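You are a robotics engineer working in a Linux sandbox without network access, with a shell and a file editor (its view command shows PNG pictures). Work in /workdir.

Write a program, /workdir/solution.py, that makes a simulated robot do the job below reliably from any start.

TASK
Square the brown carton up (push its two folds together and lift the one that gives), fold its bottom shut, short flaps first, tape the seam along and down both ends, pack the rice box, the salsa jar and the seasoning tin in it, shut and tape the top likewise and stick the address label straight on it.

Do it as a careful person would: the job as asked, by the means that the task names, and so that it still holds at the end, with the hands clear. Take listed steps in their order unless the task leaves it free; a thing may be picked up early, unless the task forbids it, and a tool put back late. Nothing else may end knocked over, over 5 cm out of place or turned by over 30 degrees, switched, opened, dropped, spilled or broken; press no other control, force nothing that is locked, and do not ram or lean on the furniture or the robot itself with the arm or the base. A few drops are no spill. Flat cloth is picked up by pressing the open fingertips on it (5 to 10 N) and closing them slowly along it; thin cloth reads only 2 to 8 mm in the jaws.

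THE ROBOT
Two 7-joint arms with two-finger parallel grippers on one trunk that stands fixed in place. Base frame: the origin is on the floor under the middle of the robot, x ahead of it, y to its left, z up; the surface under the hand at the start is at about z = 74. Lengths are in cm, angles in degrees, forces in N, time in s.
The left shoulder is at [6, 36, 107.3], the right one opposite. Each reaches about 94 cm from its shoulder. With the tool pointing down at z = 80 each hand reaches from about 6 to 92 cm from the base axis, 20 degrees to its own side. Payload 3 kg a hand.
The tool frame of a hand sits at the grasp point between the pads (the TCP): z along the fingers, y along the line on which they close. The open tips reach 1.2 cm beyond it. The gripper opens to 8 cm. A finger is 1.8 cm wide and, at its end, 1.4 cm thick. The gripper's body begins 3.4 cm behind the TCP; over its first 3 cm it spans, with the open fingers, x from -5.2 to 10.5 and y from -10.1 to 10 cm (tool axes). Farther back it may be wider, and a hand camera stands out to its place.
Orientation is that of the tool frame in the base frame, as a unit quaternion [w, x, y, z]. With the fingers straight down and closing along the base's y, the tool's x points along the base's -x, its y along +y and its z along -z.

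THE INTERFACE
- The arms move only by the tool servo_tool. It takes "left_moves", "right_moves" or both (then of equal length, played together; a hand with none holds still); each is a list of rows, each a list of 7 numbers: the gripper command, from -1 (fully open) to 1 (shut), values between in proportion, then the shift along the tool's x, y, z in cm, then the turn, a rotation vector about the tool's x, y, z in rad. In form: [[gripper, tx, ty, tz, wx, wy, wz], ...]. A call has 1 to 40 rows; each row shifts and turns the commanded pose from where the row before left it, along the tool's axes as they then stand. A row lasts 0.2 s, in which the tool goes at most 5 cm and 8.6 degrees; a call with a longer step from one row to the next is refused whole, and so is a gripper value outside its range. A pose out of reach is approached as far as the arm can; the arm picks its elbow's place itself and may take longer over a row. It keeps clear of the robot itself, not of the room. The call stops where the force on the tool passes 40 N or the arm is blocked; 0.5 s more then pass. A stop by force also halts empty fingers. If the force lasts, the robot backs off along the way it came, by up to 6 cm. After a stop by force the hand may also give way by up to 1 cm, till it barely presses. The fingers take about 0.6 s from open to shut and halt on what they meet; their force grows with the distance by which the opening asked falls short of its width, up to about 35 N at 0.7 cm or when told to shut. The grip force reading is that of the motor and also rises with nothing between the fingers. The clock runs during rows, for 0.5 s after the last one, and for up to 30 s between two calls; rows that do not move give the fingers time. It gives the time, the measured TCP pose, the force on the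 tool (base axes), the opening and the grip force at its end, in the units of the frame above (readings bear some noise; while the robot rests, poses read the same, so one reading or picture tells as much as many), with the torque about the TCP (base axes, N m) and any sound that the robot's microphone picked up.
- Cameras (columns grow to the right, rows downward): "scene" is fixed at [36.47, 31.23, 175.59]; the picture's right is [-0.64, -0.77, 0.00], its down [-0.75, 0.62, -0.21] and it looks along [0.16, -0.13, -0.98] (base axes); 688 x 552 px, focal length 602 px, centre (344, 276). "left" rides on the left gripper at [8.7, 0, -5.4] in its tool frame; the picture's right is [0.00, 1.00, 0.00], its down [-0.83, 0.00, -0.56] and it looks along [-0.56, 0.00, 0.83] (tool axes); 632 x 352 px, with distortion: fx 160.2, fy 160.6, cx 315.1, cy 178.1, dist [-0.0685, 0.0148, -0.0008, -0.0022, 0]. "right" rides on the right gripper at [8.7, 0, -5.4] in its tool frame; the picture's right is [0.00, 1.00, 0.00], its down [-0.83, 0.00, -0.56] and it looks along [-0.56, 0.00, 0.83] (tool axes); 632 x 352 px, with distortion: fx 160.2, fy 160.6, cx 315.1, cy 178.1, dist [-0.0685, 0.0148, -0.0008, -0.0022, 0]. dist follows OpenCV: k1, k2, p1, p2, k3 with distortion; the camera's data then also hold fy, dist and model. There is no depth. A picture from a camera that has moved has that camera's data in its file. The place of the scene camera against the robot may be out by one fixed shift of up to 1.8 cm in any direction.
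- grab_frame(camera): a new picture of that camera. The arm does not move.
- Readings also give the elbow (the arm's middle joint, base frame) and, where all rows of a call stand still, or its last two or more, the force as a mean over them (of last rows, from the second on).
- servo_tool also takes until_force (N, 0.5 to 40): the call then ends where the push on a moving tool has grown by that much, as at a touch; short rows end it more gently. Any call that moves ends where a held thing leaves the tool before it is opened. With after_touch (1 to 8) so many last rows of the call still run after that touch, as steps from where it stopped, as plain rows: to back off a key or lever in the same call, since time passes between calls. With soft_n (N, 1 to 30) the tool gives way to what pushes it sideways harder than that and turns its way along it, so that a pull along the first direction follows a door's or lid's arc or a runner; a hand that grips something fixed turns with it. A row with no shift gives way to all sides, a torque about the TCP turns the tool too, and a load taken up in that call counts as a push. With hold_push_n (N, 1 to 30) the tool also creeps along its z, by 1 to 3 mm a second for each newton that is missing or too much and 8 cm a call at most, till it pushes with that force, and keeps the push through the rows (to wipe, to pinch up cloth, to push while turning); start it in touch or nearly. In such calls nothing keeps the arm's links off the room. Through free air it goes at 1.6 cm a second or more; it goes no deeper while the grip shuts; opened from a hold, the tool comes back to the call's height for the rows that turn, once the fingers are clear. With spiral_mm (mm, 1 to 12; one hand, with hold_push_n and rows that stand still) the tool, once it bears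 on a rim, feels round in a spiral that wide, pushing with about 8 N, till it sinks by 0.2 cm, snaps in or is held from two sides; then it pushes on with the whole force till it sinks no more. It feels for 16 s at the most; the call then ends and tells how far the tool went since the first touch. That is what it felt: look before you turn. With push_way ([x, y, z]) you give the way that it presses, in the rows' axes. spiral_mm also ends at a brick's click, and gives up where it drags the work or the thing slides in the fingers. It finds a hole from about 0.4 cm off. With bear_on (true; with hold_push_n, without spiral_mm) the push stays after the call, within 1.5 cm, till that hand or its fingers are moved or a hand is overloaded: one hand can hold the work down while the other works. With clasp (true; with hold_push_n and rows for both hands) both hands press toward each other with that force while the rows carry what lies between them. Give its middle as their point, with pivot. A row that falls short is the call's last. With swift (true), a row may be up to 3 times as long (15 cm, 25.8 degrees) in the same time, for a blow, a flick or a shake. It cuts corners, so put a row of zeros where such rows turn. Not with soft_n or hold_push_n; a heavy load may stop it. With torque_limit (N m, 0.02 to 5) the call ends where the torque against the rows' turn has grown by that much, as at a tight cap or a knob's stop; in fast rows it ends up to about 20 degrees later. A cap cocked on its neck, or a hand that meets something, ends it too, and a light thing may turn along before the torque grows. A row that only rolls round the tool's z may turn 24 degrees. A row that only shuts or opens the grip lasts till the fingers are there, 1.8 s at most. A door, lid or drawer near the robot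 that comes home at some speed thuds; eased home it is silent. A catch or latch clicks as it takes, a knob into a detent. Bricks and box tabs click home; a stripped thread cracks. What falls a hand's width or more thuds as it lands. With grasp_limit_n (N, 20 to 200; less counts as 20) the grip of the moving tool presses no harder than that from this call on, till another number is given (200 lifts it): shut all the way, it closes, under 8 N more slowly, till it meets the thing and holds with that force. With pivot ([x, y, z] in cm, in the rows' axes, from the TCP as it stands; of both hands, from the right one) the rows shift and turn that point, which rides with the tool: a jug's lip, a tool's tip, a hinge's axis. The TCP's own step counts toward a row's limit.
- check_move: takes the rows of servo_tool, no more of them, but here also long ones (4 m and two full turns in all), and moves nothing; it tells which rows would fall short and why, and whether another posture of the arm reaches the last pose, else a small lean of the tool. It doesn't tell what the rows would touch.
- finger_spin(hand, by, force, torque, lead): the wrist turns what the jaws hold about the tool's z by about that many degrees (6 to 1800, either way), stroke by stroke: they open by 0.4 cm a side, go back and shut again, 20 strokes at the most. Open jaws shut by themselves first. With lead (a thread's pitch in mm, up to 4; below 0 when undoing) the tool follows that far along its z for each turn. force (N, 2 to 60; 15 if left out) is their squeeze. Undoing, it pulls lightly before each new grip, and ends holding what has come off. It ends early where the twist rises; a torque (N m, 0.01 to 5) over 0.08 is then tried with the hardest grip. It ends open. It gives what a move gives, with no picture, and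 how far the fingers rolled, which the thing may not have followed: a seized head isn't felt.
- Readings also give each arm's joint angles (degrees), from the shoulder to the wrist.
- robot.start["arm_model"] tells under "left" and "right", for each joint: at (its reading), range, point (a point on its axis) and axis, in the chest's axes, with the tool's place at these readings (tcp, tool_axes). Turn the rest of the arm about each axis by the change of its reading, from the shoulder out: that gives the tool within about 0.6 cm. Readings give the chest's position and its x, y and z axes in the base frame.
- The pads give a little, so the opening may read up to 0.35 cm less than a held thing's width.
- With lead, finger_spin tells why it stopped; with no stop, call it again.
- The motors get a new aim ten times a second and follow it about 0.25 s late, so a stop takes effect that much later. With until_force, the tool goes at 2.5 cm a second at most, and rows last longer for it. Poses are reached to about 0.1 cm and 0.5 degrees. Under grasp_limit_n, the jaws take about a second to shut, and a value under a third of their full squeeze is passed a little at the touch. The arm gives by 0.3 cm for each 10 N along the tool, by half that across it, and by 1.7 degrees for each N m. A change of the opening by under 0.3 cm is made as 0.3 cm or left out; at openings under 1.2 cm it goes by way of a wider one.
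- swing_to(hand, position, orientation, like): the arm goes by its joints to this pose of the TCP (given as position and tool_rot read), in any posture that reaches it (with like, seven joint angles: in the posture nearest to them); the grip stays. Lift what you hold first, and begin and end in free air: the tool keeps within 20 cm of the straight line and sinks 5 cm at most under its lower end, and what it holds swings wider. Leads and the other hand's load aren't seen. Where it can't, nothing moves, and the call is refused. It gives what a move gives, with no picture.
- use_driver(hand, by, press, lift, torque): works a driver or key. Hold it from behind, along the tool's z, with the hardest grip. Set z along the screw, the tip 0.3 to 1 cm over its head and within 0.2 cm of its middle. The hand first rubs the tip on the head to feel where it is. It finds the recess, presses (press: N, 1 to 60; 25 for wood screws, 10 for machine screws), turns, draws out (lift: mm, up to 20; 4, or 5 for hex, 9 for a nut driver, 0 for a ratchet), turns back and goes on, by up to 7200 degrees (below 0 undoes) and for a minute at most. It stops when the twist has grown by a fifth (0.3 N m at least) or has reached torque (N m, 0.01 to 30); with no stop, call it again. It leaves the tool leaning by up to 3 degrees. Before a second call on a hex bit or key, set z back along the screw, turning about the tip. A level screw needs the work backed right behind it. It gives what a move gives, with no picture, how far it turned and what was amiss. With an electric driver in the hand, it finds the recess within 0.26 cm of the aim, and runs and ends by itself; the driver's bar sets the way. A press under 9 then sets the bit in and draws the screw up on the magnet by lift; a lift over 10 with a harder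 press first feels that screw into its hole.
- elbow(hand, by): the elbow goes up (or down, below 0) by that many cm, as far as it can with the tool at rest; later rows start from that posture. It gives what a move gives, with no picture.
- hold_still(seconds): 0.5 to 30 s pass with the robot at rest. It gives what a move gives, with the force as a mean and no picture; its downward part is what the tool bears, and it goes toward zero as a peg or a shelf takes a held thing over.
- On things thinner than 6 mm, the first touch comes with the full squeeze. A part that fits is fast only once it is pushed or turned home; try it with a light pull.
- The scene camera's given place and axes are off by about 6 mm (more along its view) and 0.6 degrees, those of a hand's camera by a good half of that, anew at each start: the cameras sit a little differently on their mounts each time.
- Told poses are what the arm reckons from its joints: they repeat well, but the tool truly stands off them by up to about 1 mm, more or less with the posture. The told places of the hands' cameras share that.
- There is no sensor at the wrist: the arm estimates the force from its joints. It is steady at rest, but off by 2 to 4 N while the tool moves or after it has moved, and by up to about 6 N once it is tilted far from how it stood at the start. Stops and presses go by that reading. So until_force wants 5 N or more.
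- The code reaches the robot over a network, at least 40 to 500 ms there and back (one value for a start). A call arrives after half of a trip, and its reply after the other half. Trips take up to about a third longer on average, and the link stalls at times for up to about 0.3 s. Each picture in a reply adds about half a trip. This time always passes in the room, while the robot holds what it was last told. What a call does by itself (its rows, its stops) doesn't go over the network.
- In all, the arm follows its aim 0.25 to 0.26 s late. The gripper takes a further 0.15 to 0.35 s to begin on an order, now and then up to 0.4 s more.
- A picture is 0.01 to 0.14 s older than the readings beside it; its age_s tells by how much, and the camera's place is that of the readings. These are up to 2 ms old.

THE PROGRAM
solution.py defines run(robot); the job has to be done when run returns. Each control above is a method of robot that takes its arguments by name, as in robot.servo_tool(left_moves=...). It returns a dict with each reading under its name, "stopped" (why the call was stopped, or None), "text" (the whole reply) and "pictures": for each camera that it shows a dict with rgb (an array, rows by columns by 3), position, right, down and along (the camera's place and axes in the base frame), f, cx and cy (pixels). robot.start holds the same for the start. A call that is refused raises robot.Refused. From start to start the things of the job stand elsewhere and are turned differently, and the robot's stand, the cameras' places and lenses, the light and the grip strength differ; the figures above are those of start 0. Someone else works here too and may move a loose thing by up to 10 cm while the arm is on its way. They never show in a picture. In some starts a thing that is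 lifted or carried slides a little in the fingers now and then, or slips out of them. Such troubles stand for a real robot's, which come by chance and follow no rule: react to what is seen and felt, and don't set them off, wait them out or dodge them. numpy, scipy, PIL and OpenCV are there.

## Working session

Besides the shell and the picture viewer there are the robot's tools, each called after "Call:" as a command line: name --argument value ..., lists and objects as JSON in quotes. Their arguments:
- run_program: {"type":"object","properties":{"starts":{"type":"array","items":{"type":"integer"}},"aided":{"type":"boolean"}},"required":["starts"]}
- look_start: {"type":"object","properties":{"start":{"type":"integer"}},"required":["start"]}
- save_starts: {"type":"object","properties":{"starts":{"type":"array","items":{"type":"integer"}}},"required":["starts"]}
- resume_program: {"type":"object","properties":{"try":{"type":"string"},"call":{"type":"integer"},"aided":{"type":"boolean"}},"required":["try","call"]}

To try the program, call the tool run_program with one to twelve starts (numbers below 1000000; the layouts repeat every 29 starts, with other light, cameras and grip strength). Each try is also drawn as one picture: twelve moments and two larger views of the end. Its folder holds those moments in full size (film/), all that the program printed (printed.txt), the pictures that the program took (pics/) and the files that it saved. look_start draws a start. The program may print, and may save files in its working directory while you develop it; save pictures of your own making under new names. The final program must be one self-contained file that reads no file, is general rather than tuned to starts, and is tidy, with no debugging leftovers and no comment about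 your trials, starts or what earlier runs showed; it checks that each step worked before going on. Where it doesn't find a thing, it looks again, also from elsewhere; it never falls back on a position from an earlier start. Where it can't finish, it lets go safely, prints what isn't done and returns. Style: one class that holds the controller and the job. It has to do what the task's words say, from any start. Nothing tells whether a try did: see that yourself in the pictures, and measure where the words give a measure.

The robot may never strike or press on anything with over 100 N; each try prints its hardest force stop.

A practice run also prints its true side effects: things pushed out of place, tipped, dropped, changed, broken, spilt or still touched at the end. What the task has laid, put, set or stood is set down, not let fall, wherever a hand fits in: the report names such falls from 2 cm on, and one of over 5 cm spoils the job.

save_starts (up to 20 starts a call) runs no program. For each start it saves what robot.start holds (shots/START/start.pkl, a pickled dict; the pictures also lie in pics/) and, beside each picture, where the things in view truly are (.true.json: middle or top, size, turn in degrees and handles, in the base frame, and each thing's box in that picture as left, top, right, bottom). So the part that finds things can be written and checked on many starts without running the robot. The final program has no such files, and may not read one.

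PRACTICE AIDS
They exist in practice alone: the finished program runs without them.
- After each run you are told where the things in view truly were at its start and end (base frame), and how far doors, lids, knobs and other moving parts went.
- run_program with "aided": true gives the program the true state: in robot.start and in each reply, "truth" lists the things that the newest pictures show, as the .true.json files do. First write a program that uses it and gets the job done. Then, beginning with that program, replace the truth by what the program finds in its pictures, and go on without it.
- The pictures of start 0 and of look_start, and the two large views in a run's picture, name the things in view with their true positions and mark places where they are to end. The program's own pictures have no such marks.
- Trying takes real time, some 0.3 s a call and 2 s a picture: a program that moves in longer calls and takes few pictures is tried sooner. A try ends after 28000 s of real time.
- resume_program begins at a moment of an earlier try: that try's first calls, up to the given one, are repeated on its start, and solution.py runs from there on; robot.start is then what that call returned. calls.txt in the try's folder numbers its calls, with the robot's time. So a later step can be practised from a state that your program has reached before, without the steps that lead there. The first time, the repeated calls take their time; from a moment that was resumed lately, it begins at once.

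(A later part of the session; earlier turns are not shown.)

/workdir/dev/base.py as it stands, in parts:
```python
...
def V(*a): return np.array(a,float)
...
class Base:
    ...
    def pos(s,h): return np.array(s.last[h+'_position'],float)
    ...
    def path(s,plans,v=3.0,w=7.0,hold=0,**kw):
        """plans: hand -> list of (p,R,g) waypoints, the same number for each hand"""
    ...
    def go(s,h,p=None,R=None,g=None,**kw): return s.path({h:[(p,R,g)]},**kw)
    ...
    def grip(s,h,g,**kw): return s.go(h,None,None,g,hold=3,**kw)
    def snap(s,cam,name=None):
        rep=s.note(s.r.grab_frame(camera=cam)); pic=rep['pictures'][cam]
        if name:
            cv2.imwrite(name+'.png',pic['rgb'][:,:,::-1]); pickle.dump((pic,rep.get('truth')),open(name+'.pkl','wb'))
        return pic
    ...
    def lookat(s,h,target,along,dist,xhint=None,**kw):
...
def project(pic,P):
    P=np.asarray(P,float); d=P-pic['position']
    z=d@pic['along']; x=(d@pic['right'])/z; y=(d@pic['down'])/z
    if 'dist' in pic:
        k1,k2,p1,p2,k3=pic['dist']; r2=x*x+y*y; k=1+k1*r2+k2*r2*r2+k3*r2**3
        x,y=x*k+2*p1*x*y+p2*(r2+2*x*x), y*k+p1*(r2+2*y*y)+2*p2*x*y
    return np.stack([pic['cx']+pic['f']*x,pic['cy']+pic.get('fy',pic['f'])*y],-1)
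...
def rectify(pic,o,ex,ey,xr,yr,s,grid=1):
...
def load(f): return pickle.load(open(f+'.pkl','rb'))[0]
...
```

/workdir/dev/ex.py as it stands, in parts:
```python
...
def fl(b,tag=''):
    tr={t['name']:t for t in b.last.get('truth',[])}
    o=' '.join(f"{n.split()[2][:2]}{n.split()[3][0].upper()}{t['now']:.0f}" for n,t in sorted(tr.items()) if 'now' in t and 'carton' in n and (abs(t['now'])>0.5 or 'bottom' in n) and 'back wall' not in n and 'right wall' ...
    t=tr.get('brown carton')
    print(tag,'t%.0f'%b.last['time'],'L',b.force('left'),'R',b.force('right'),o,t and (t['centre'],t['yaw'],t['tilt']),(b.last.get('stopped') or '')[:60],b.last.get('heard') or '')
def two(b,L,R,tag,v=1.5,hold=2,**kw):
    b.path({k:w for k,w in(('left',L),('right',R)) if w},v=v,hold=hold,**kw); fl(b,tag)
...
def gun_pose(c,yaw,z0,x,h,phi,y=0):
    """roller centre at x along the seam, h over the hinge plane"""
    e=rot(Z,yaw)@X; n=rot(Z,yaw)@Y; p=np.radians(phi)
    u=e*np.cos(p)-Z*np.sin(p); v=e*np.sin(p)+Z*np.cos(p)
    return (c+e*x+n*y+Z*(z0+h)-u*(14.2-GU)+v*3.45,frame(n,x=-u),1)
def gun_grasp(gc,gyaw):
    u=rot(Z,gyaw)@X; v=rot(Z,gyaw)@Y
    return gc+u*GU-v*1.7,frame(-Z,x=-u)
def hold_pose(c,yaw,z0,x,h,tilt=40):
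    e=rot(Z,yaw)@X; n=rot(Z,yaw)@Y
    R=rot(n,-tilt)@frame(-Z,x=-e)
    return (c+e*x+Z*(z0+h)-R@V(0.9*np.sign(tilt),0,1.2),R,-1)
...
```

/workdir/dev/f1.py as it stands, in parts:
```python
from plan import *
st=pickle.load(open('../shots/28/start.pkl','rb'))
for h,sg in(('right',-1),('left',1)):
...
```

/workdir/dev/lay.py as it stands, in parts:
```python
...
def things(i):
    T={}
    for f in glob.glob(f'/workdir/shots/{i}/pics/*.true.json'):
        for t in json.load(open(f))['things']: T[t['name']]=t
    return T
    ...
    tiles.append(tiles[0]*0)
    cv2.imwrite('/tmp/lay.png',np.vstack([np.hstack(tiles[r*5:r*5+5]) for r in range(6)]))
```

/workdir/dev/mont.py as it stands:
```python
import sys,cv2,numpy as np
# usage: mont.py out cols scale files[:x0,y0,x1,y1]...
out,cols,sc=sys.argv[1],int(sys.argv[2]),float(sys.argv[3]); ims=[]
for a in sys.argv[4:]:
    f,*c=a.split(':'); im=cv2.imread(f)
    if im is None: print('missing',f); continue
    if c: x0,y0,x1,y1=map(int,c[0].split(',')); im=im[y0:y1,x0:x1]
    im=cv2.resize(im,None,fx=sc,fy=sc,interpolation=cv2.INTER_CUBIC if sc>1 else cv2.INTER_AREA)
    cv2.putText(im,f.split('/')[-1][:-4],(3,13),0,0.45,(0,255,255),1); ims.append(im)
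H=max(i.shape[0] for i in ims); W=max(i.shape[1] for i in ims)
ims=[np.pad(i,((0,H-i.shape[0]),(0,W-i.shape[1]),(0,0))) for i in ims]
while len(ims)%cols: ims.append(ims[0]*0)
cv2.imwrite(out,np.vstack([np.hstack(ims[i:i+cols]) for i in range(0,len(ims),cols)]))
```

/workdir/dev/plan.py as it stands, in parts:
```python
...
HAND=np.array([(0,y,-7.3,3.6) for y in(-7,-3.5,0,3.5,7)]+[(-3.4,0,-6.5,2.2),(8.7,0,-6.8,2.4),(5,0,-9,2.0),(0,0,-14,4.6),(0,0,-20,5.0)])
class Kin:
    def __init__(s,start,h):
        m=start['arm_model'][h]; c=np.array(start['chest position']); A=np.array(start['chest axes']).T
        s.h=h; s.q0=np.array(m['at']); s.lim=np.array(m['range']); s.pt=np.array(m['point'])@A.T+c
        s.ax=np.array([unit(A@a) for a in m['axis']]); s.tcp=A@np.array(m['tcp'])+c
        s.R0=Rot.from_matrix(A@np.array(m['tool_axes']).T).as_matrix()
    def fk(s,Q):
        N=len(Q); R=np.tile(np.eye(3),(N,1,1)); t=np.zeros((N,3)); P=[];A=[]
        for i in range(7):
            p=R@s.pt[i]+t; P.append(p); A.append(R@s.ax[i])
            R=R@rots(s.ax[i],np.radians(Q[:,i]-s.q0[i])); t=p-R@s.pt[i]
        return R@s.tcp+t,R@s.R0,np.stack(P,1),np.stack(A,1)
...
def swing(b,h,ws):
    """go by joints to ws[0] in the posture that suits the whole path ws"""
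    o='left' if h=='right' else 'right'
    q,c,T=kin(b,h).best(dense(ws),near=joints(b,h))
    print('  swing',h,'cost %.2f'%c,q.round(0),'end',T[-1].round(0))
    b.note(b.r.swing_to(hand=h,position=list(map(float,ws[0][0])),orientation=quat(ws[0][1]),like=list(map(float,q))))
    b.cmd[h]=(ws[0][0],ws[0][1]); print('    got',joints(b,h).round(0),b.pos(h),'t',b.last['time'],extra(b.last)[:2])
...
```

Call:
resume_program --try "039_start28" --call 175 --aided true

```text
start 28: the program ran to its end; ended at 529 s after 55 calls; force stops 1, the hardest at 40 N; side effects: parcel gun is still touched; picture: runs/040_start28/film.png
truly, at the start (base frame, cm): brown carton middle [51.5, 24.0, 74.2], turned -90.0 degrees; rice box middle [50.7, 58.5, 77.6], turned -49.0 degrees; brown carton inside top [47.0, 24.0, 82.3], turned -90.0 degrees; salsa jar middle [41.0, -9.8, 77.5], turned -90.0 degrees; seasoning tin middle [65.2, 42.9, 77.7], turned -22.0 degrees; address label middle [62.0, 53.0, 81.5], turned -90.0 degrees; brown carton back wall middle [51.5, 8.0, 75.1], turned to 178.0 degrees (shut 90.0, open 0.0); brown carton back bottom flap middle [42.4, 8.0, 75.1], turned to 0.0 degrees (shut 90.0, open 0.0); brown carton back top flap middle [60.6, 8.0, 75.1], turned to 0.0 degrees (shut 90.0, open 0.0); brown carton front bottom flap middle [42.4, 24.0, 74.2], turned to 0.0 degrees (shut 90.0, open 0.0); brown carton left wall middle [51.5, 27.5, 74.8], turned to 2.0 degrees (shut 90.0, open 0.0); brown carton left bottom flap middle [42.7, 27.5, 74.8], turned to 0.0 degrees (shut 90.0, open 0.0); label feeder middle [64.6, 53.0, 77.7], turned -90.0 degrees; brown carton front top flap middle [60.6, 24.0, 74.2], turned to 0.0 degrees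 (shut 90.0, open 0.0); brown carton left top flap middle [60.2, 27.5, 74.8], turned to 0.0 degrees (shut 90.0, open 0.0); red tape gun middle [55.4, -18.1, 76.9], turned 10.0 degrees
truly, at the end (base frame, cm): brown carton middle [53.3, 21.8, 79.2], turned 1.0 degrees; rice box middle [58.2, 15.4, 78.3], turned -89.0 degrees; seasoning tin middle [49.8, 16.7, 78.4], turned 1.0 degrees; address label middle [62.0, 53.0, 81.5], turned -90.0 degrees; brown carton right top flap middle [61.4, 13.7, 83.9], turned to 89.7 degrees (shut 90.0, open 0.0); red tape gun middle [37.8, 13.5, 97.3], turned 0.0 degrees; brown carton right wall middle [65.5, 13.9, 79.2], turned to 87.7 degrees (shut 90.0, open 0.0); brown carton back top flap middle [54.2, 9.6, 84.3], turned to 90.0 degrees (shut 90.0, open 0.0); brown carton front top flap middle [53.4, 17.8, 84.3], turned to 90.0 degrees (shut 90.0, open 0.0); brown carton back wall middle [54.3, 5.5, 79.2], turned to 92.3 degrees (shut 90.0, open 0.0); brown carton left top flap middle [46.2, 13.6, 83.9], turned to 89.7 degrees (shut 90.0, open 0.0); brown carton left wall middle [42.1, 13.4, 79.2], turned to 87.7 degrees (shut 90.0, open 0.0); leaflet middle [92.9, 16.0, 87.3], turned -90.0 degrees; label feeder middle [64.6, 53.0, 77.7], turned -90.0 degrees
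truly, parts that move: brown carton back wall turns from 90 (shut) to 0 (open) degrees: 178 at the start, 92.3 to 178 on the way, 92.3 at the end; brown carton back bottom flap turns from 90 (shut) to 0 (open) degrees: 0 at the start, 0 to 90.1 on the way, 90 at the end; brown carton back top flap turns from 90 (shut) to 0 (open) degrees: 0 at the start, -18.6 to 90 on the way, 90 at the end; brown carton front bottom flap turns from 90 (shut) to 0 (open) degrees: 0 at the start, 0 to 90.2 on the way, 90 at the end; brown carton left wall turns from 90 (shut) to 0 (open) degrees: 2 at the start, 2 to 87.7 on the way, 87.7 at the end; brown carton left bottom flap turns from 90 (shut) to 0 (open) degrees: 0 at the start, 0 to 89.9 on the way, 89.7 at the end; brown carton front top flap turns from 90 (shut) to 0 (open) degrees: 0 at the start, -18.8 to 90 on the way, 90 at the end; brown carton left top flap turns from 90 (shut) to 0 (open) degrees: 0 at the start, -41.1 to 91.4 on the way, 89.7 at the end
25 -19.77 106.62] t 482.4 ['stops so far: 2, the hardest at 45 N']
gun t=487.1 | l [ 53.97  31.43 107.23] F[ 0.9 -0.5 -0.1] w7.98 g0.1 | r [ 51.22 -19.7   76.59] F[-1.7  2.   0.9] w2.19 g31.7  
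  swing left cost 0.95 [-27. -58.  67. 155.  60.  30.  -6.] end [-102.  -46.  120.  115.   53.   52.  -11.]
    got [-29. -60.  67. 155.  62.  32.  -7.] [ 45.34  13.88 107.91] t 491.5 ['stops so far: 2, the hardest at 45 N']
pre t494 L [ 2.8  0.4 -0.1] R [-1.5  1.5  0.9] baT51 frB90 frT43 leB90 leT89 leW88 riB90 riT89 ([53.3, 21.8, 79.2], 1.0, 90)  
held t496 L [ 3.2 -2.  14.5] R [0.  1.4 0.7] baT90 frB90 frT90 leB90 leT90 leW88 riB90 riT90 ([53.3, 21.8, 79.2], 1.0, 90)  
   >> heard: rip t 505.8
wall t506 L [ 2.6 -0.8 14.3] R [ 4.7  1.9 -1.3] baT90 frB90 frT90 leB90 leT90 leW88 riB90 riT90 ([53.3, 21.8, 79.2], 1.0, 90)  rip
      T [-0.33, -0.58, 0.3] w 2.19 [('red tape gun', [71.7, 13.5, 93.6], 1.0, 90)]
   >> heard: rip t 507.9
up t508 L [ 2.5 -0.7 14.2] R [ 3.5  1.9 -1.4] baT90 frB90 frT90 leB90 leT90 leW88 riB90 riT90 ([53.3, 21.8, 79.2], 1.0, 90)  rip
      T [-0.35, -0.61, 0.14] w 2.19 [('red tape gun', [71.6, 13.5, 98.4], -1.0, 90)]
   >> heard: rip t 510.4
corner t510 L [ 3.  -0.6 13.9] R [3.7 2.6 5.1] baT90 frB90 frT90 leB90 leT90 leW88 riB90 riT90 ([53.3, 21.8, 79.2], 1.0, 90)  rip
      T [-0.35, 0.16, 0.5] w 2.19 [('red tape gun', [69.6, 13.6, 99.8], 177.0, 90)]
   >> heard: rip, rip, rip t 514.2
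top t514 L [ 3.  -0.5 13.7] R [2.1 1.8 7.3] baT90 frB90 frT90 leB90 leT90 leW88 riB90 riT90 ([53.3, 21.8, 79.2], 1.0, 90)  rip, rip, rip
      T [-0.31, 0.03, 0.36] w 2.19 [('red tape gun', [56.2, 13.6, 99.8], 177.0, 90)]
away t518 L [ 4.  -1.7  0.8] R [2.8 1.7 7.9] baT90 frB90 frT90 leB90 leT90 leW88 riB90 riT90 ([53.3, 21.8, 79.2], 1.0, 90)  
   >> heard: rip, rip t 523.4
tilted t523 L [ 2.8 -0.8  0.7] R [1.4 0.7 4.4] baT90 frB90 frT90 leB90 leT90 leW88 riB90 riT90 ([53.3, 21.8, 79.2], 1.0, 90)  rip, rip
      T [-0.3, -0.64, 0.26] w 2.19 [('red tape gun', [37.8, 13.5, 97.3], 0.0, 90)]
over t528 L [ 0.8 -1.1 -0.1] R [1.  1.7 2.9] baT90 frB90 frT90 leB90 leT90 leW88 riB90 riT90 ([53.3, 21.8, 79.2], 1.0, 90)  
STOP t=528.7 | l [61.01 13.87 85.75] F[ 0.4  0.4 -0.9] w7.98 g0.1 | r [33.4  13.84 98.  ] F[ 0.4  2.  -0.5] w2.19 g32.0 stopped in row 3 (left hand): the force on the tool passed its limit at 40  
stopped in row 3 (left hand): the force on the tool passed its limit at 40 N (the readings are from after the stop); the commanded pose is now the measured one
```

```bash
cd /workdir; cut -c1-200 runs/040_start28/printed.txt | sed -n 1,36p | grep -v "swing\|got \["; tail -4 runs/040_start28/calls.txt
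python dev/mont.py /tmp/m.png 2 0.8 runs/040_start28/a.png runs/040_start28/b.png
```

```text
grip t=393.9 | l [ 50.64  37.14 107.63] F[ 1.2  0.2 -0.4] w6.78 g0.0 | r [ 38.1  -15.09  80.44] F[-0.8  0.5  1. ] w5.26 g31.7  
carry t=401.7 | l [ 50.64  37.14 107.63] F[ 1.2  0.2 -0.6] w6.78 g0.0 | r [ 50.15  10.72 103.37] F[-1.1  0.8 -1.3] w5.26 g32.1  
low t405 L [ 1.2  0.1 -0.6] R [-2.2  0.6 -0.9] baT-19 frB90 frT-19 leB90 leT-41 leW88 riB90 riT-41 ([53.7, 22.1, 79.2], 0.0, 90)  
down t406 L [ 1.2  0.1 -0.7] R [-1.2  1.4 -0.8] baT-19 frB90 frT-19 leB90 leT-41 leW88 riB90 riT-41 ([53.7, 22.1, 79.2], 0.0, 90)  
    salsa jar [49.5, 10.7, 78.2] 91.0 0
out t415 L [ 0.9 -0.9 -0.9] R [-1.6  0.9  1.6] baT-19 frB90 frT-19 leB90 leT-41 leW88 riT-41 ([53.7, 22.1, 79.2], 0.0, 90)  
grip t=422.3 | l [50.42 59.27 80.62] F[ 1.1 -0.7  0.1] w3.98 g32.4 | r [ 50.21  -9.3  107.29] F[-1.   0.9  0.9] w6.56 g0.0  
carry t=428.4 | l [ 57.52  16.57 103.53] F[ 1.3 -0.2 -1.7] w3.98 g32.1 | r [ 50.21  -9.31 107.29] F[-0.8  1.1  0.3] w6.56 g0.0  
low t432 L [ 1.4 -1.2 -1.2] R [-1.2  1.2  0.4] baT-19 frB90 frT-19 leB90 leT-41 leW88 riB90 riT-41 ([53.7, 22.1, 79.2], 0.0, 90)  
down t433 L [ 0.8 -0.3 -2.1] R [-1.1  1.4  0.5] baT-19 frB90 frT-19 leB90 leT-41 leW88 riB90 riT-41 ([53.7, 22.1, 79.2], 0.0, 90)  
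    rice box [58.4, 15.5, 78.3] -90.0 0
out t442 L [ 0.4 -0.2 -0.2] R [-1.   2.4  1.2] baT-19 frB90 frT-19 leT-41 leW88 riB90 riT-41 ([53.7, 22.1, 79.2], 0.0, 90)  
pre t453 L [ 1.  -0.6 -0.8] R [-0.6  1.4  1.7] baB90 baT-19 frB90 frT-19 leB90 leT-41 leW88 riB90 riT-41 ([53.7, 22.1, 79.2], 0.0, 90)  
up t456 L [ 2.8 -1.6 -0.1] R [-2.9  1.5 -0.2] baB90 baT-19 frB90 frT-19 leB90 leT2 leW88 riB90 riT1 ([53.6, 22.1, 79.2], 0.0, 90)  
90 t459 L [-0.3 -1.9  4. ] R [0.4 2.7 6.4] baB90 baT-19 frB90 frT-19 leB90 leT82 leW88 riB90 riT82 ([53.4, 22.0, 79.2], 2.0, 90)  
both held t461 L [1.7 1.7 2.4] R [0.2 1.7 5.7] baB90 baT-19 frB90 frT-19 leB90 leT91 leW88 riB90 riT89 ([53.2, 22.0, 79.2], 2.0, 90)  
off t465 L [ 1.1 -0.7  4. ] R [-0.9  0.5  0.2] baB90 baT-19 frB90 frT-19 leB90 leT89 leW88 riB90 riT89 ([53.2, 22.0, 79.2], 2.0, 90)  
a t468 L [0.7 0.5 4. ] R [ 0.4 -4.3  5. ] baB90 baT26 frB90 frT-19 leB90 leT89 leW88 riB90 riT89 ([53.2, 22.0, 79.2], 2.0, 90)  
right shut t470 L [ 1.5 -1.3  1.7] R [ 0.8  7.2 13.1] baB90 baT88 frB90 frT-19 leB90 leT90 leW88 riB90 riT90 ([53.2, 22.0, 79.2], 2.0, 90)  
off t473 L [0.8 0.5 0.3] R [0.1 6.2 8.9] baT89 frB90 frT-19 leB90 leT90 leW88 riB90 riT90 ([53.2, 21.9, 79.2], 2.0, 90)  
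left shut t477 L [ 2.5 -4.4 11.2] R [-0.9  3.6 11.2] baT90 frB90 frT88 leB90 leT90 leW88 riB90 riT90 ([53.3, 21.8, 79.2], 1.0, 90)  
rel t480 L [ 1.3  0.  -0.3] R [-0.4  0.9  1.7] baT51 frB90 frT43 leB90 leT89 leW88 riB90 riT89 ([53.3, 21.8, 79.2], 1.0, 90)  
gun t=487.1 | l [ 53.97  31.43 107.23] F[ 0.9 -0.5 -0.1] w7.98 g0.1 | r [ 51.22 -19.7   76.59] F[-1.7  2.   0.9] w2.19 g31.7  
pre t494 L [ 2.8  0.4 -0.1] R [-1.5  1.5  0.9] baT51 frB90 frT43 leB90 leT89 leW88 riB90 riT89 ([53.3, 21.8, 79.2], 1.0, 90)  
227 523.4 s servo_tool
228 527.5 s servo_tool
229 528.7 s servo_tool
230 528.9 s grab_frame
```

View /tmp/m.png

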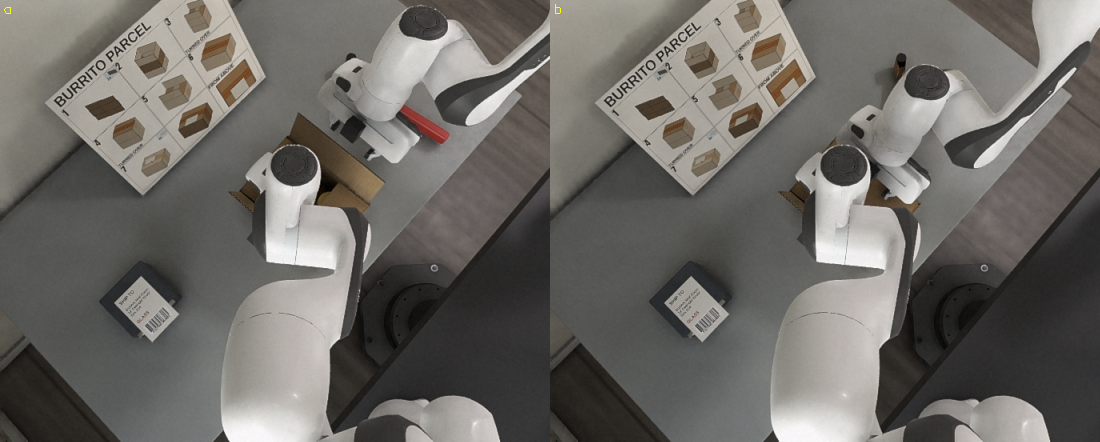

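```bash
cd /workdir; cat > solution.py <<'E'
import sys; sys.path.insert(0,'/workdir/dev')
from ex import *
from plan import *
def run(robot):
    b=Base(robot); b.g={'left':-1.0,'right':1.0}
    B=(V(53.95,13.9,0),0,84.4); G=lambda *a: gun_pose(*B,*a); H=lambda *a: hold_pose(*B,*a)
    b.cmd['right']=G(-7,.85,32)[:2]
    def gg(pts,tag,v=1.0):
        b.path({'right':[G(*p) for p in pts]},v=v,hold=2,w=5); fl(b,tag)
    p,R=gun_grasp(V(55.0,-17.5,76.6),7)
    two(b,[H(7,0.7,0)],None,'near'); two(b,[H(7,-0.3,0)],None,'held',v=0.25)
    gg([(-11.5,.85,32)],'edge'); gg([(-12.8,0.85,32),(-13.4,0.2,32),(-13.4,-1,32),(-12.8,-1.3,32)],'corner',v=0.5)
    gg([(-12.8,-7,32)],'down')
    gg([(-16,-7,32)],'back'); gg([(-19,-7,32)],'back'); gg([(-23,-7,32)],'back')
    two(b,[H(7,20,0)],None,'up',v=3); b.snap('scene','s2')
    b.path({'right':[G(-23,10,32),(p+Z*20,R),(p+Z*1,R)]}); b.go('right',p,R,v=0.4,hold=1); b.grip('right',-0.2); b.go('right',p+Z*30)
    p,R=b.lookat('left',V(88,16,88),V(0.8,0,-0.6),22,xhint=-Z)
    b.swing('left',[(p,R)]); b.snap('left','leaf')
    p,R=b.lookat('left',V(58,53,81),V(0.0,0.85,-0.5),16,xhint=-Z)
    print(p); b.swing('left',[(p+Z*15,R),(p+Z*3,R)]); b.go('left',p+Z*3); b.snap('left','lab'); b.go('left',p+Z*20); b.snap('scene','end')
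E
```

```text
(no output)
```

Call:
resume_program --try "040_start28" --call 228 --aided true

```text
start 28: the program ran to its end; ended at 536 s after 6 calls; force stops 3, the hardest at 40 N; side effects: parcel gun is still touched; parcel is still touched; picture: runs/041_start28/film.png
truly, at the start (base frame, cm): brown carton middle [51.5, 24.0, 74.2], turned -90.0 degrees; rice box middle [50.7, 58.5, 77.6], turned -49.0 degrees; brown carton inside top [47.0, 24.0, 82.3], turned -90.0 degrees; salsa jar middle [41.0, -9.8, 77.5], turned -90.0 degrees; seasoning tin middle [65.2, 42.9, 77.7], turned -22.0 degrees; address label middle [62.0, 53.0, 81.5], turned -90.0 degrees; brown carton back wall middle [51.5, 8.0, 75.1], turned to 178.0 degrees (shut 90.0, open 0.0); brown carton back bottom flap middle [42.4, 8.0, 75.1], turned to 0.0 degrees (shut 90.0, open 0.0); brown carton back top flap middle [60.6, 8.0, 75.1], turned to 0.0 degrees (shut 90.0, open 0.0); brown carton front bottom flap middle [42.4, 24.0, 74.2], turned to 0.0 degrees (shut 90.0, open 0.0); brown carton left wall middle [51.5, 27.5, 74.8], turned to 2.0 degrees (shut 90.0, open 0.0); brown carton left bottom flap middle [42.7, 27.5, 74.8], turned to 0.0 degrees (shut 90.0, open 0.0); label feeder middle [64.6, 53.0, 77.7], turned -90.0 degrees; brown carton front top flap middle [60.6, 24.0, 74.2], turned to 0.0 degrees (shut 90.0, open 0.0); brown carton left top flap middle [60.2, 27.5, 74.8], turned to 0.0 degrees (shut 90.0, open 0.0); red tape gun middle [55.4, -18.1, 76.9], turned 10.0 degrees
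truly, at the end (base frame, cm): brown carton middle [30.9, 14.1, 79.2], turned 69.0 degrees; rice box middle [55.0, 34.8, 77.6], turned -72.0 degrees; salsa jar middle [40.1, 6.2, 78.2], turned 160.0 degrees; seasoning tin middle [34.7, 10.0, 78.3], turned 71.0 degrees; address label middle [62.0, 53.0, 81.5], turned -90.0 degrees; red tape gun middle [32.0, 16.2, 92.2], turned 29.0 degrees; brown carton front top flap middle [34.3, 12.8, 86.2], turned to 61.7 degrees (shut 90.0, open 0.0); brown carton left top flap middle [35.8, 4.3, 84.0], turned to 88.9 degrees (shut 90.0, open 0.0); brown carton right top flap middle [41.5, 18.4, 84.0], turned to 88.7 degrees (shut 90.0, open 0.0); brown carton back wall middle [46.4, 8.7, 79.2], turned to 91.9 degrees (shut 90.0, open 0.0); brown carton back top flap middle [43.4, 9.8, 86.8], turned to 51.6 degrees (shut 90.0, open 0.0); brown carton front bottom flap middle [34.7, 12.6, 74.2], turned to 90.0 degrees (shut 90.0, open 0.0); brown carton left wall middle [34.5, 0.5, 79.2], turned to 88.1 degrees (shut 90.0, open 0.0); brown carton right wall middle [42.8, 22.3, 79.2], turned to 88.1 degrees (shut 90.0, open 0.0); brown carton left bottom flap middle [35.8, 4.3, 74.5], turned to 89.7 degrees (shut 90.0, open 0.0); brown carton back bottom flap middle [42.6, 10.1, 74.2], turned to 90.0 degrees (shut 90.0, open 0.0)
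truly, parts that move: brown carton back wall turns from 90 (shut) to 0 (open) degrees: 178 at the start, 91.9 to 178 on the way, 91.9 at the end; brown carton back bottom flap turns from 90 (shut) to 0 (open) degrees: 0 at the start, 0 to 90.1 on the way, 90 at the end; brown carton back top flap turns from 90 (shut) to 0 (open) degrees: 0 at the start, -18.6 to 89.2 on the way, 51.6 at the end; brown carton front bottom flap turns from 90 (shut) to 0 (open) degrees: 0 at the start, 0 to 90.2 on the way, 90 at the end; brown carton left wall turns from 90 (shut) to 0 (open) degrees: 2 at the start, 2 to 88.1 on the way, 88.1 at the end; brown carton left bottom flap turns from 90 (shut) to 0 (open) degrees: 0 at the start, 0 to 89.9 on the way, 89.7 at the end; brown carton front top flap turns from 90 (shut) to 0 (open) degrees: 0 at the start, -34.2 to 82 on the way, 61.7 at the end; brown carton left top flap turns from 90 (shut) to 0 (open) degrees: 0 at the start, -41.1 to 90.9 on the way, 88.9 at the end
near t526 L [ 0.4 -1.4 -0.1] R [ 1.1  1.3 -2.7] baB90 baT52 frT38 leT88 leW88 riB90 riT89 ([35.9, 17.6, 79.2], 51.0, 90)  
held t528 L [ 1.1 -1.1  1.1] R [ 1.1  1.3 -2.6] baB90 baT52 frT38 leT88 leW88 riB90 riT89 ([35.9, 17.6, 79.2], 51.0, 90)  
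edge t530 L [ 1.4 -0.9  0.4] R [ 1.3  1.  -1.4] baB90 baT52 frB90 frT37 leT88 leW88 riB90 riT89 ([32.7, 15.8, 79.2], 62.0, 90)  
corner t533 L [ 0.6 -0.7 -0.3] R [-0.1  2.1 -2.4] baB90 baT52 frB90 frT46 leT88 leW88 riB90 riT89 ([31.1, 14.5, 79.2], 68.0, 90)  
STOP t=535.4 | l [60.94 13.87 85.28] F[ 1.   0.4 -0.7] w8.0 g0.2 | r [27.11 14.33 91.13] F[0.  2.9 7.4] w2.99 g31.6 stopped in row 8 (right hand): the force on the tool passed its limit at 40 
stopped in row 8 (right hand): the force on the tool passed its limit at 40 N (the readings are from after the stop); the commanded pose is now the measured one
```

```bash
cd /workdir
python - <<'E'
import sys; sys.path.insert(0,'dev')
from lay import *
for i in(25,5,19,13):
    print(i,[(n[:12],t['centre'],t['yaw']) for n,t in things(i).items() if 'carton' not in n])
E
cat > solution.py <<'E'
import sys; sys.path.insert(0,'/workdir/dev')
from ex import *
from plan import *
def run(robot):
    b=Base(robot)
    t=b.truth['address label']; L=np.array(t['centre']); print(t)
    b.go('left',b.pos('left')+Z*8)
    p,R=b.lookat('left',L+V(-3,0,0),V(0.0,0.93,-0.35),17,xhint=-Z)
    print(p); b.swing('left',[(p+Z*18,R),(p+Z*5,R)]); b.go('left',p+Z*3,hold=2); b.snap('left','lab'); b.go('left',p+Z*22)
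    p,R=b.lookat('left',L+V(-3,0,0),V(0.8,0.0,-0.6),17,xhint=-Z)
    print(p); b.swing('left',[(p+Z*18,R),(p+Z*5,R)]); b.go('left',p+Z*3,hold=2); b.snap('left','lab2')
E
```

```text
25 [('rice box', [44.1, 41.6, 77.6], 166.0), ('salsa jar', [46.0, -14.8, 77.5], -90.0), ('seasoning ti', [44.0, 50.2, 77.7], 0.0), ('address labe', [67.0, 48.0, 81.5], -90.0), ('red tape gun', [60.4, -23.1, 76.9], 10.0), ('label feeder', [69.6, 48.0, 77.7], -90.0)]
5 [('rice box', [50.6, 33.9, 77.6], 177.0), ('salsa jar', [46.0, -14.8, 77.5], -90.0), ('seasoning ti', [59.0, 56.3, 77.7], -115.0), ('address labe', [67.0, 48.0, 81.5], -90.0), ('red tape gun', [60.4, -23.1, 76.9], 10.0), ('label feeder', [69.6, 48.0, 77.7], -90.0), ('leaflet', [97.9, 11.0, 87.3], -90.0)]
19 [('rice box', [50.6, 52.5, 77.6], 3.0), ('salsa jar', [45.8, -14.1, 77.5], -83.0), ('seasoning ti', [44.8, 38.7, 77.7], -62.0), ('address labe', [71.3, 48.8, 81.5], -70.0), ('label feeder', [73.8, 49.7, 77.7], -70.0)]
13 [('rice box', [56.8, 45.2, 77.6], 117.0), ('salsa jar', [44.3, -15.1, 77.5], -62.0), ('seasoning ti', [44.1, 10.1, 77.7], -101.0), ('address labe', [70.8, 49.4, 81.5], -112.0), ('red tape gun', [64.8, -18.0, 76.9], 1.0), ('label feeder', [73.2, 48.4, 77.7], -112.0)]
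```

Call:
run_program --starts '[25]' --aided true

```text
start 25: the program ran to its end; ended at 6 s after 4 calls; force stops 0; side effects: none; picture: runs/042_start25/film.png
truly, at the start (base frame, cm): rice box middle [44.1, 41.6, 77.6], turned 166.0 degrees; brown carton inside top [52.0, 19.0, 82.3], turned -90.0 degrees; salsa jar middle [46.0, -14.8, 77.5], turned -90.0 degrees; seasoning tin middle [44.0, 50.2, 77.7], turned 0.0 degrees; address label middle [67.0, 48.0, 81.5], turned -90.0 degrees; brown carton back bottom flap middle [47.4, 3.0, 75.1], turned to 0.0 degrees (shut 90.0, open 0.0); brown carton back wall middle [56.5, 3.0, 75.1], turned to 178.0 degrees (shut 90.0, open 0.0); brown carton front bottom flap middle [47.4, 19.0, 74.2], turned to 0.0 degrees (shut 90.0, open 0.0); brown carton left bottom flap middle [47.8, 22.5, 74.8], turned to 0.0 degrees (shut 90.0, open 0.0); brown carton back top flap middle [65.6, 3.0, 75.1], turned to 0.0 degrees (shut 90.0, open 0.0); brown carton left wall middle [56.5, 22.5, 74.8], turned to 2.0 degrees (shut 90.0, open 0.0); brown carton front top flap middle [65.6, 19.0, 74.2], turned to 0.0 degrees (shut 90.0, open 0.0); brown carton left top flap middle [65.2, 22.5, 74.8], turned to 0.0 degrees (shut 90.0, open 0.0); red tape gun middle [60.4, -23.1, 76.9], turned 10.0 degrees; label feeder middle [69.6, 48.0, 77.7], turned -90.0 degrees
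truly, at the end (base frame, cm): rice box middle [44.1, 41.6, 77.6], turned 166.0 degrees; brown carton inside top [52.2, 18.9, 82.3], turned -90.0 degrees; salsa jar middle [46.0, -14.8, 77.5], turned -90.0 degrees; seasoning tin middle [44.0, 50.2, 77.7], turned 0.0 degrees; address label middle [67.0, 48.0, 81.5], turned -90.0 degrees; label feeder middle [69.6, 48.0, 77.7], turned -90.0 degrees; brown carton left top flap middle [65.4, 22.4, 74.8], turned to -0.0 degrees (shut 90.0, open 0.0); brown carton left wall middle [56.7, 22.4, 74.8], turned to 2.0 degrees (shut 90.0, open 0.0); brown carton left bottom flap middle [48.0, 22.4, 74.8], turned to 0.0 degrees (shut 90.0, open 0.0); brown carton back bottom flap middle [47.6, 2.9, 75.1], turned to 0.0 degrees (shut 90.0, open 0.0); brown carton front bottom flap middle [47.6, 18.8, 74.2], turned to 0.0 degrees (shut 90.0, open 0.0); brown carton back wall middle [56.7, 2.9, 75.1], turned to 178.0 degrees (shut 90.0, open 0.0); brown carton back top flap middle [65.9, 2.9, 75.1], turned to 0.5 degrees (shut 90.0, open 0.0); red tape gun middle [60.4, -23.1, 76.9], turned 10.0 degrees; leaflet middle [97.9, 11.0, 87.3], turned -90.0 degrees
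truly, parts that move: brown carton back bottom flap turns from 90 (shut) to 0 (open) degrees: 0 at the start, 0 to 0 on the way, 0 at the end; brown carton back wall turns from 90 (shut) to 0 (open) degrees: 178 at the start, 178 to 178 on the way, 178 at the end; brown carton front bottom flap turns from 90 (shut) to 0 (open) degrees: 0 at the start, 0 to 0 on the way, 0 at the end; brown carton left bottom flap turns from 90 (shut) to 0 (open) degrees: 0 at the start, 0 to 0 on the way, 0 at the end; brown carton back top flap turns from 90 (shut) to 0 (open) degrees: 0 at the start, 0 to 0.5 on the way, 0.5 at the end; brown carton left wall turns from 90 (shut) to 0 (open) degrees: 2 at the start, 2 to 2 on the way, 2 at the end; brown carton front top flap turns from 90 (shut) to 0 (open) degrees: 0 at the start, 0 to 0.4 on the way, 0.4 at the end; brown carton left top flap turns from 90 (shut) to 0 (open) degrees: 0 at the start, 0 to 0 on the way, -0 at the end
{'name': 'address label', 'centre': [67.0, 48.0, 81.5], 'size': [7.6, 11.4, 0.0], 'yaw': -90.0, 'tilt': 0, 'foot_top_z': [81.4, 81.6]}
[64.   39.39 80.3 ]
  swing left cost 1.35 [  6.  41.  16. 104. -89. 120. -37.] end [  7.  58.  14.  94. -89. 120. -29.]
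    got [  8.  40.  13. 104. -88. 118. -37.] [63.97 39.4  98.31] t 4.1 []
STOP t=5.8 | l [64.2  39.26 84.97] F[ 0.7 -0.3  5.1] w7.99 g0.0 | r [ 48.08   6.62 102.94] F[-1.2 -0.5 -0.4] w7.99 g0.1 stopped in row 6 (left hand): the arm was blocked (hand on something outsid 
stopped in row 6 (left hand): the arm was blocked (hand on something outside); the commanded pose is now the measured one
```

```bash
cd /workdir; python - <<'E'
import sys; sys.path.insert(0,'dev')
from lay import *
tiles=[]
for i in range(29):
    st=pickle.load(open(f'shots/{i}/start.pkl','rb')); pic=st['pictures']['scene']
    im=rectify(pic,V(0,0,74),-Y,X,(-80,70),(15,115),2.05,grid=0); im=(im/1.5*1.2).astype(np.uint8)
    for x in(30,50,70,90): cv2.line(im,(0,int((115-x)*2.05)),(8,int((115-x)*2.05)),(0,255,255))
    cv2.putText(im,str(i),(12,14),0,0.5,(0,255,255),1); tiles.append(im)
tiles.append(tiles[0]*0)
cv2.imwrite('/tmp/lay.png',np.vstack([np.hstack(tiles[r*5:r*5+5]) for r in range(6)]))
st=pickle.load(open('shots/28/start.pkl','rb'))
for h in('left','right'):
    m=st['arm_model'][h]
    for k in m: print(h,k,np.array(m[k]).round(2).tolist())
E
```

```text
left at [-33.02, -26.92, 0.31, 155.55, 0.19, 51.41, -32.82]
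left range [[-164.0, 164.0], [-99.0, 99.0], [-164.0, 164.0], [6.0, 174.0], [-164.0, 164.0], [-33.0, 179.0], [-209.0, 119.0]]
left point [[6.0, 36.0, 0.0], [6.0, 36.0, 0.0], [-6.0, 28.2, 28.17], [0.19, 32.17, 31.91], [29.74, 51.22, 14.38], [29.74, 51.22, 14.38], [37.12, 55.99, 3.68]]
left axis [[0.0, 0.0, -1.0], [-0.54, 0.84, 0.0], [0.38, 0.25, -0.89], [-0.54, 0.84, 0.0], [-0.66, -0.42, 0.62], [-0.54, 0.84, -0.0], [0.0, 0.0, 1.0]]Traceback (most recent call last):
  File "<stdin>", line 14, in <module>
numpy._core._exceptions._UFuncOutputCastingError: Cannot cast ufunc 'multiply' output from dtype('float64') to dtype('bool') with casting rule 'same_kind'
```

View /tmp/lay.png

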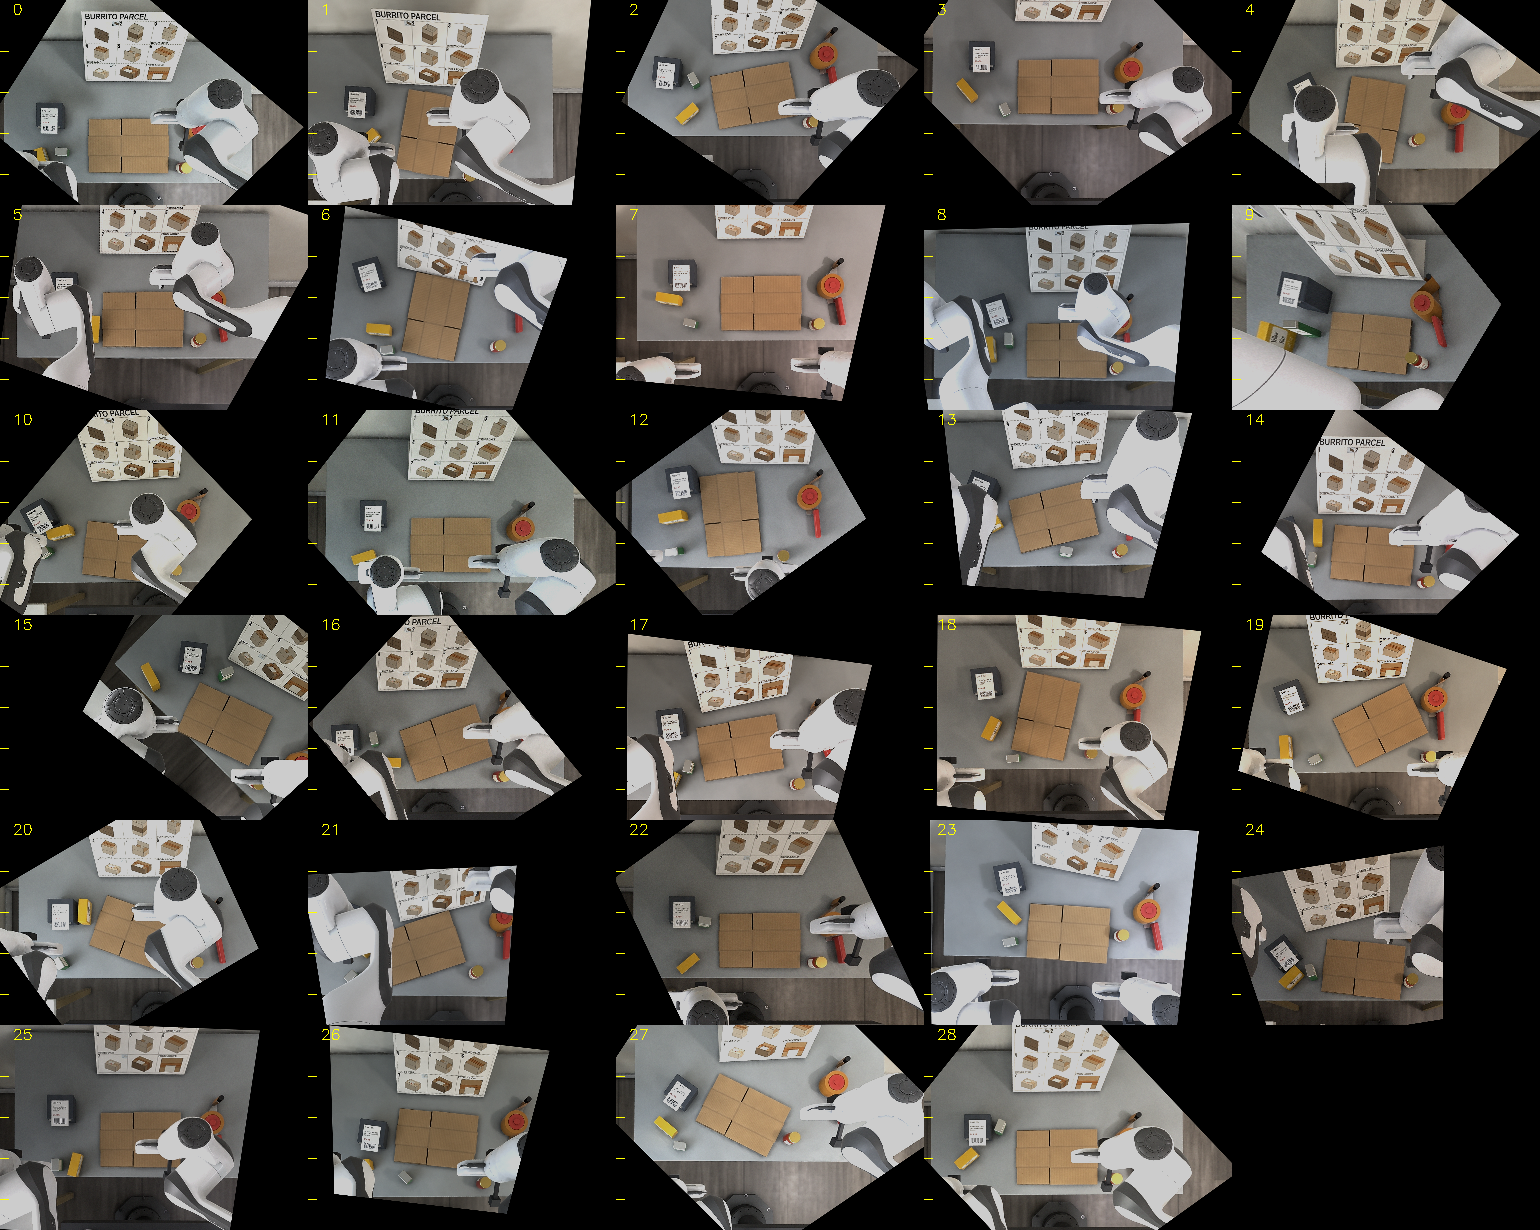

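```bash
cd /workdir; cat > /tmp/ov.py <<'E'
import sys; sys.path.insert(0,'/workdir/dev')
from plan import *
def balls(K,Q):
    p,R,P,A=K.fk(Q); out=[]
    add=lambda c,r: out.append(np.c_[c,np.full(len(Q),r)])
    S,E,W=P[:,1],P[:,3],P[:,4]; u=-A[:,2]; f=-A[:,4]; s4=A[:,3]; s6=A[:,5]; z=R[:,:,2]
    for k in(0,12,24): add(S+u*k,8)
    for k in(-5,5): add(E+s4*k,6.5)
    for k in(-28,-20): add(W+f*k,6.2)
    add(W-f*13+s6*6,5); add(W-f*6+s6*8,5); add(W+s6*8,5.2); add(W+s6*0,5.5)
    for k in(-24,-19,-14.5): add(p+z*k,4.9)
    for b in HAND[:8]: add(p+R@b[:3],b[3])
    return np.stack(out,1)
tiles=[]
for i in(1,5,9,4):
    st=pickle.load(open(f'/workdir/shots/{i}/start.pkl','rb')); pic=st['pictures']['scene']; im=pic['rgb'][:,:,::-1].copy()
    for h in('left','right'):
        K=Kin(st,h); Q=np.array([st[h+'_joint angles']]); B=balls(K,Q)[0]
        if i==1: print(h,K.ax.round(2).tolist(),K.pt.round(1).tolist(),K.tcp,K.lim.tolist())
        for b in B:
            d=(b[:3]-pic['position'])@pic['along']
            if d>10: cv2.circle(im,tuple(project(pic,b[:3]).astype(int)),int(b[3]*pic['f']/d),(0,0,255) if h=='left' else (0,255,0),1)
    tiles.append(im)
cv2.imwrite('/tmp/m.png',np.vstack([np.hstack(tiles[:2]),np.hstack(tiles[2:])]))
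E
python /tmp/ov.py
```

```text
left [[0.0, 0.0, -1.0], [-0.15, 0.99, 0.0], [0.62, 0.09, -0.78], [-0.13, 0.99, 0.01], [-0.85, -0.12, 0.51], [-0.14, 0.99, 0.0], [-0.0, -0.0, 1.0]] [[6.0, 36.0, 107.3], [6.0, 36.0, 107.3], [-13.5, 33.1, 132.0], [-7.1, 33.9, 137.1], [29.7, 39.0, 124.6], [29.7, 39.0, 124.6], [38.5, 40.3, 113.9]] [ 38.46  40.26 103.9 ] [[-164.0, 164.0], [-99.0, 99.0], [-164.0, 164.0], [6.0, 174.0], [-164.0, 164.0], [-33.0, 179.0], [-209.0, 119.0]]
right [[0.0, 0.0, 1.0], [-0.68, 0.73, 0.0], [0.15, 0.14, 0.98], [-0.74, 0.67, 0.02], [0.6, 0.68, -0.42], [-0.75, 0.66, -0.0], [0.0, -0.0, -1.0]] [[6.0, -36.0, 107.3], [6.0, -36.0, 107.3], [10.8, -31.5, 138.2], [16.1, -25.5, 136.5], [41.7, 3.0, 127.8], [41.7, 3.0, 127.8], [47.6, 9.6, 117.1]] [ 47.56   9.57 107.12] [[-164.0, 164.0], [-99.0, 99.0], [-164.0, 164.0], [6.0, 174.0], [-164.0, 164.0], [-33.0, 179.0], [-209.0, 119.0]]
```

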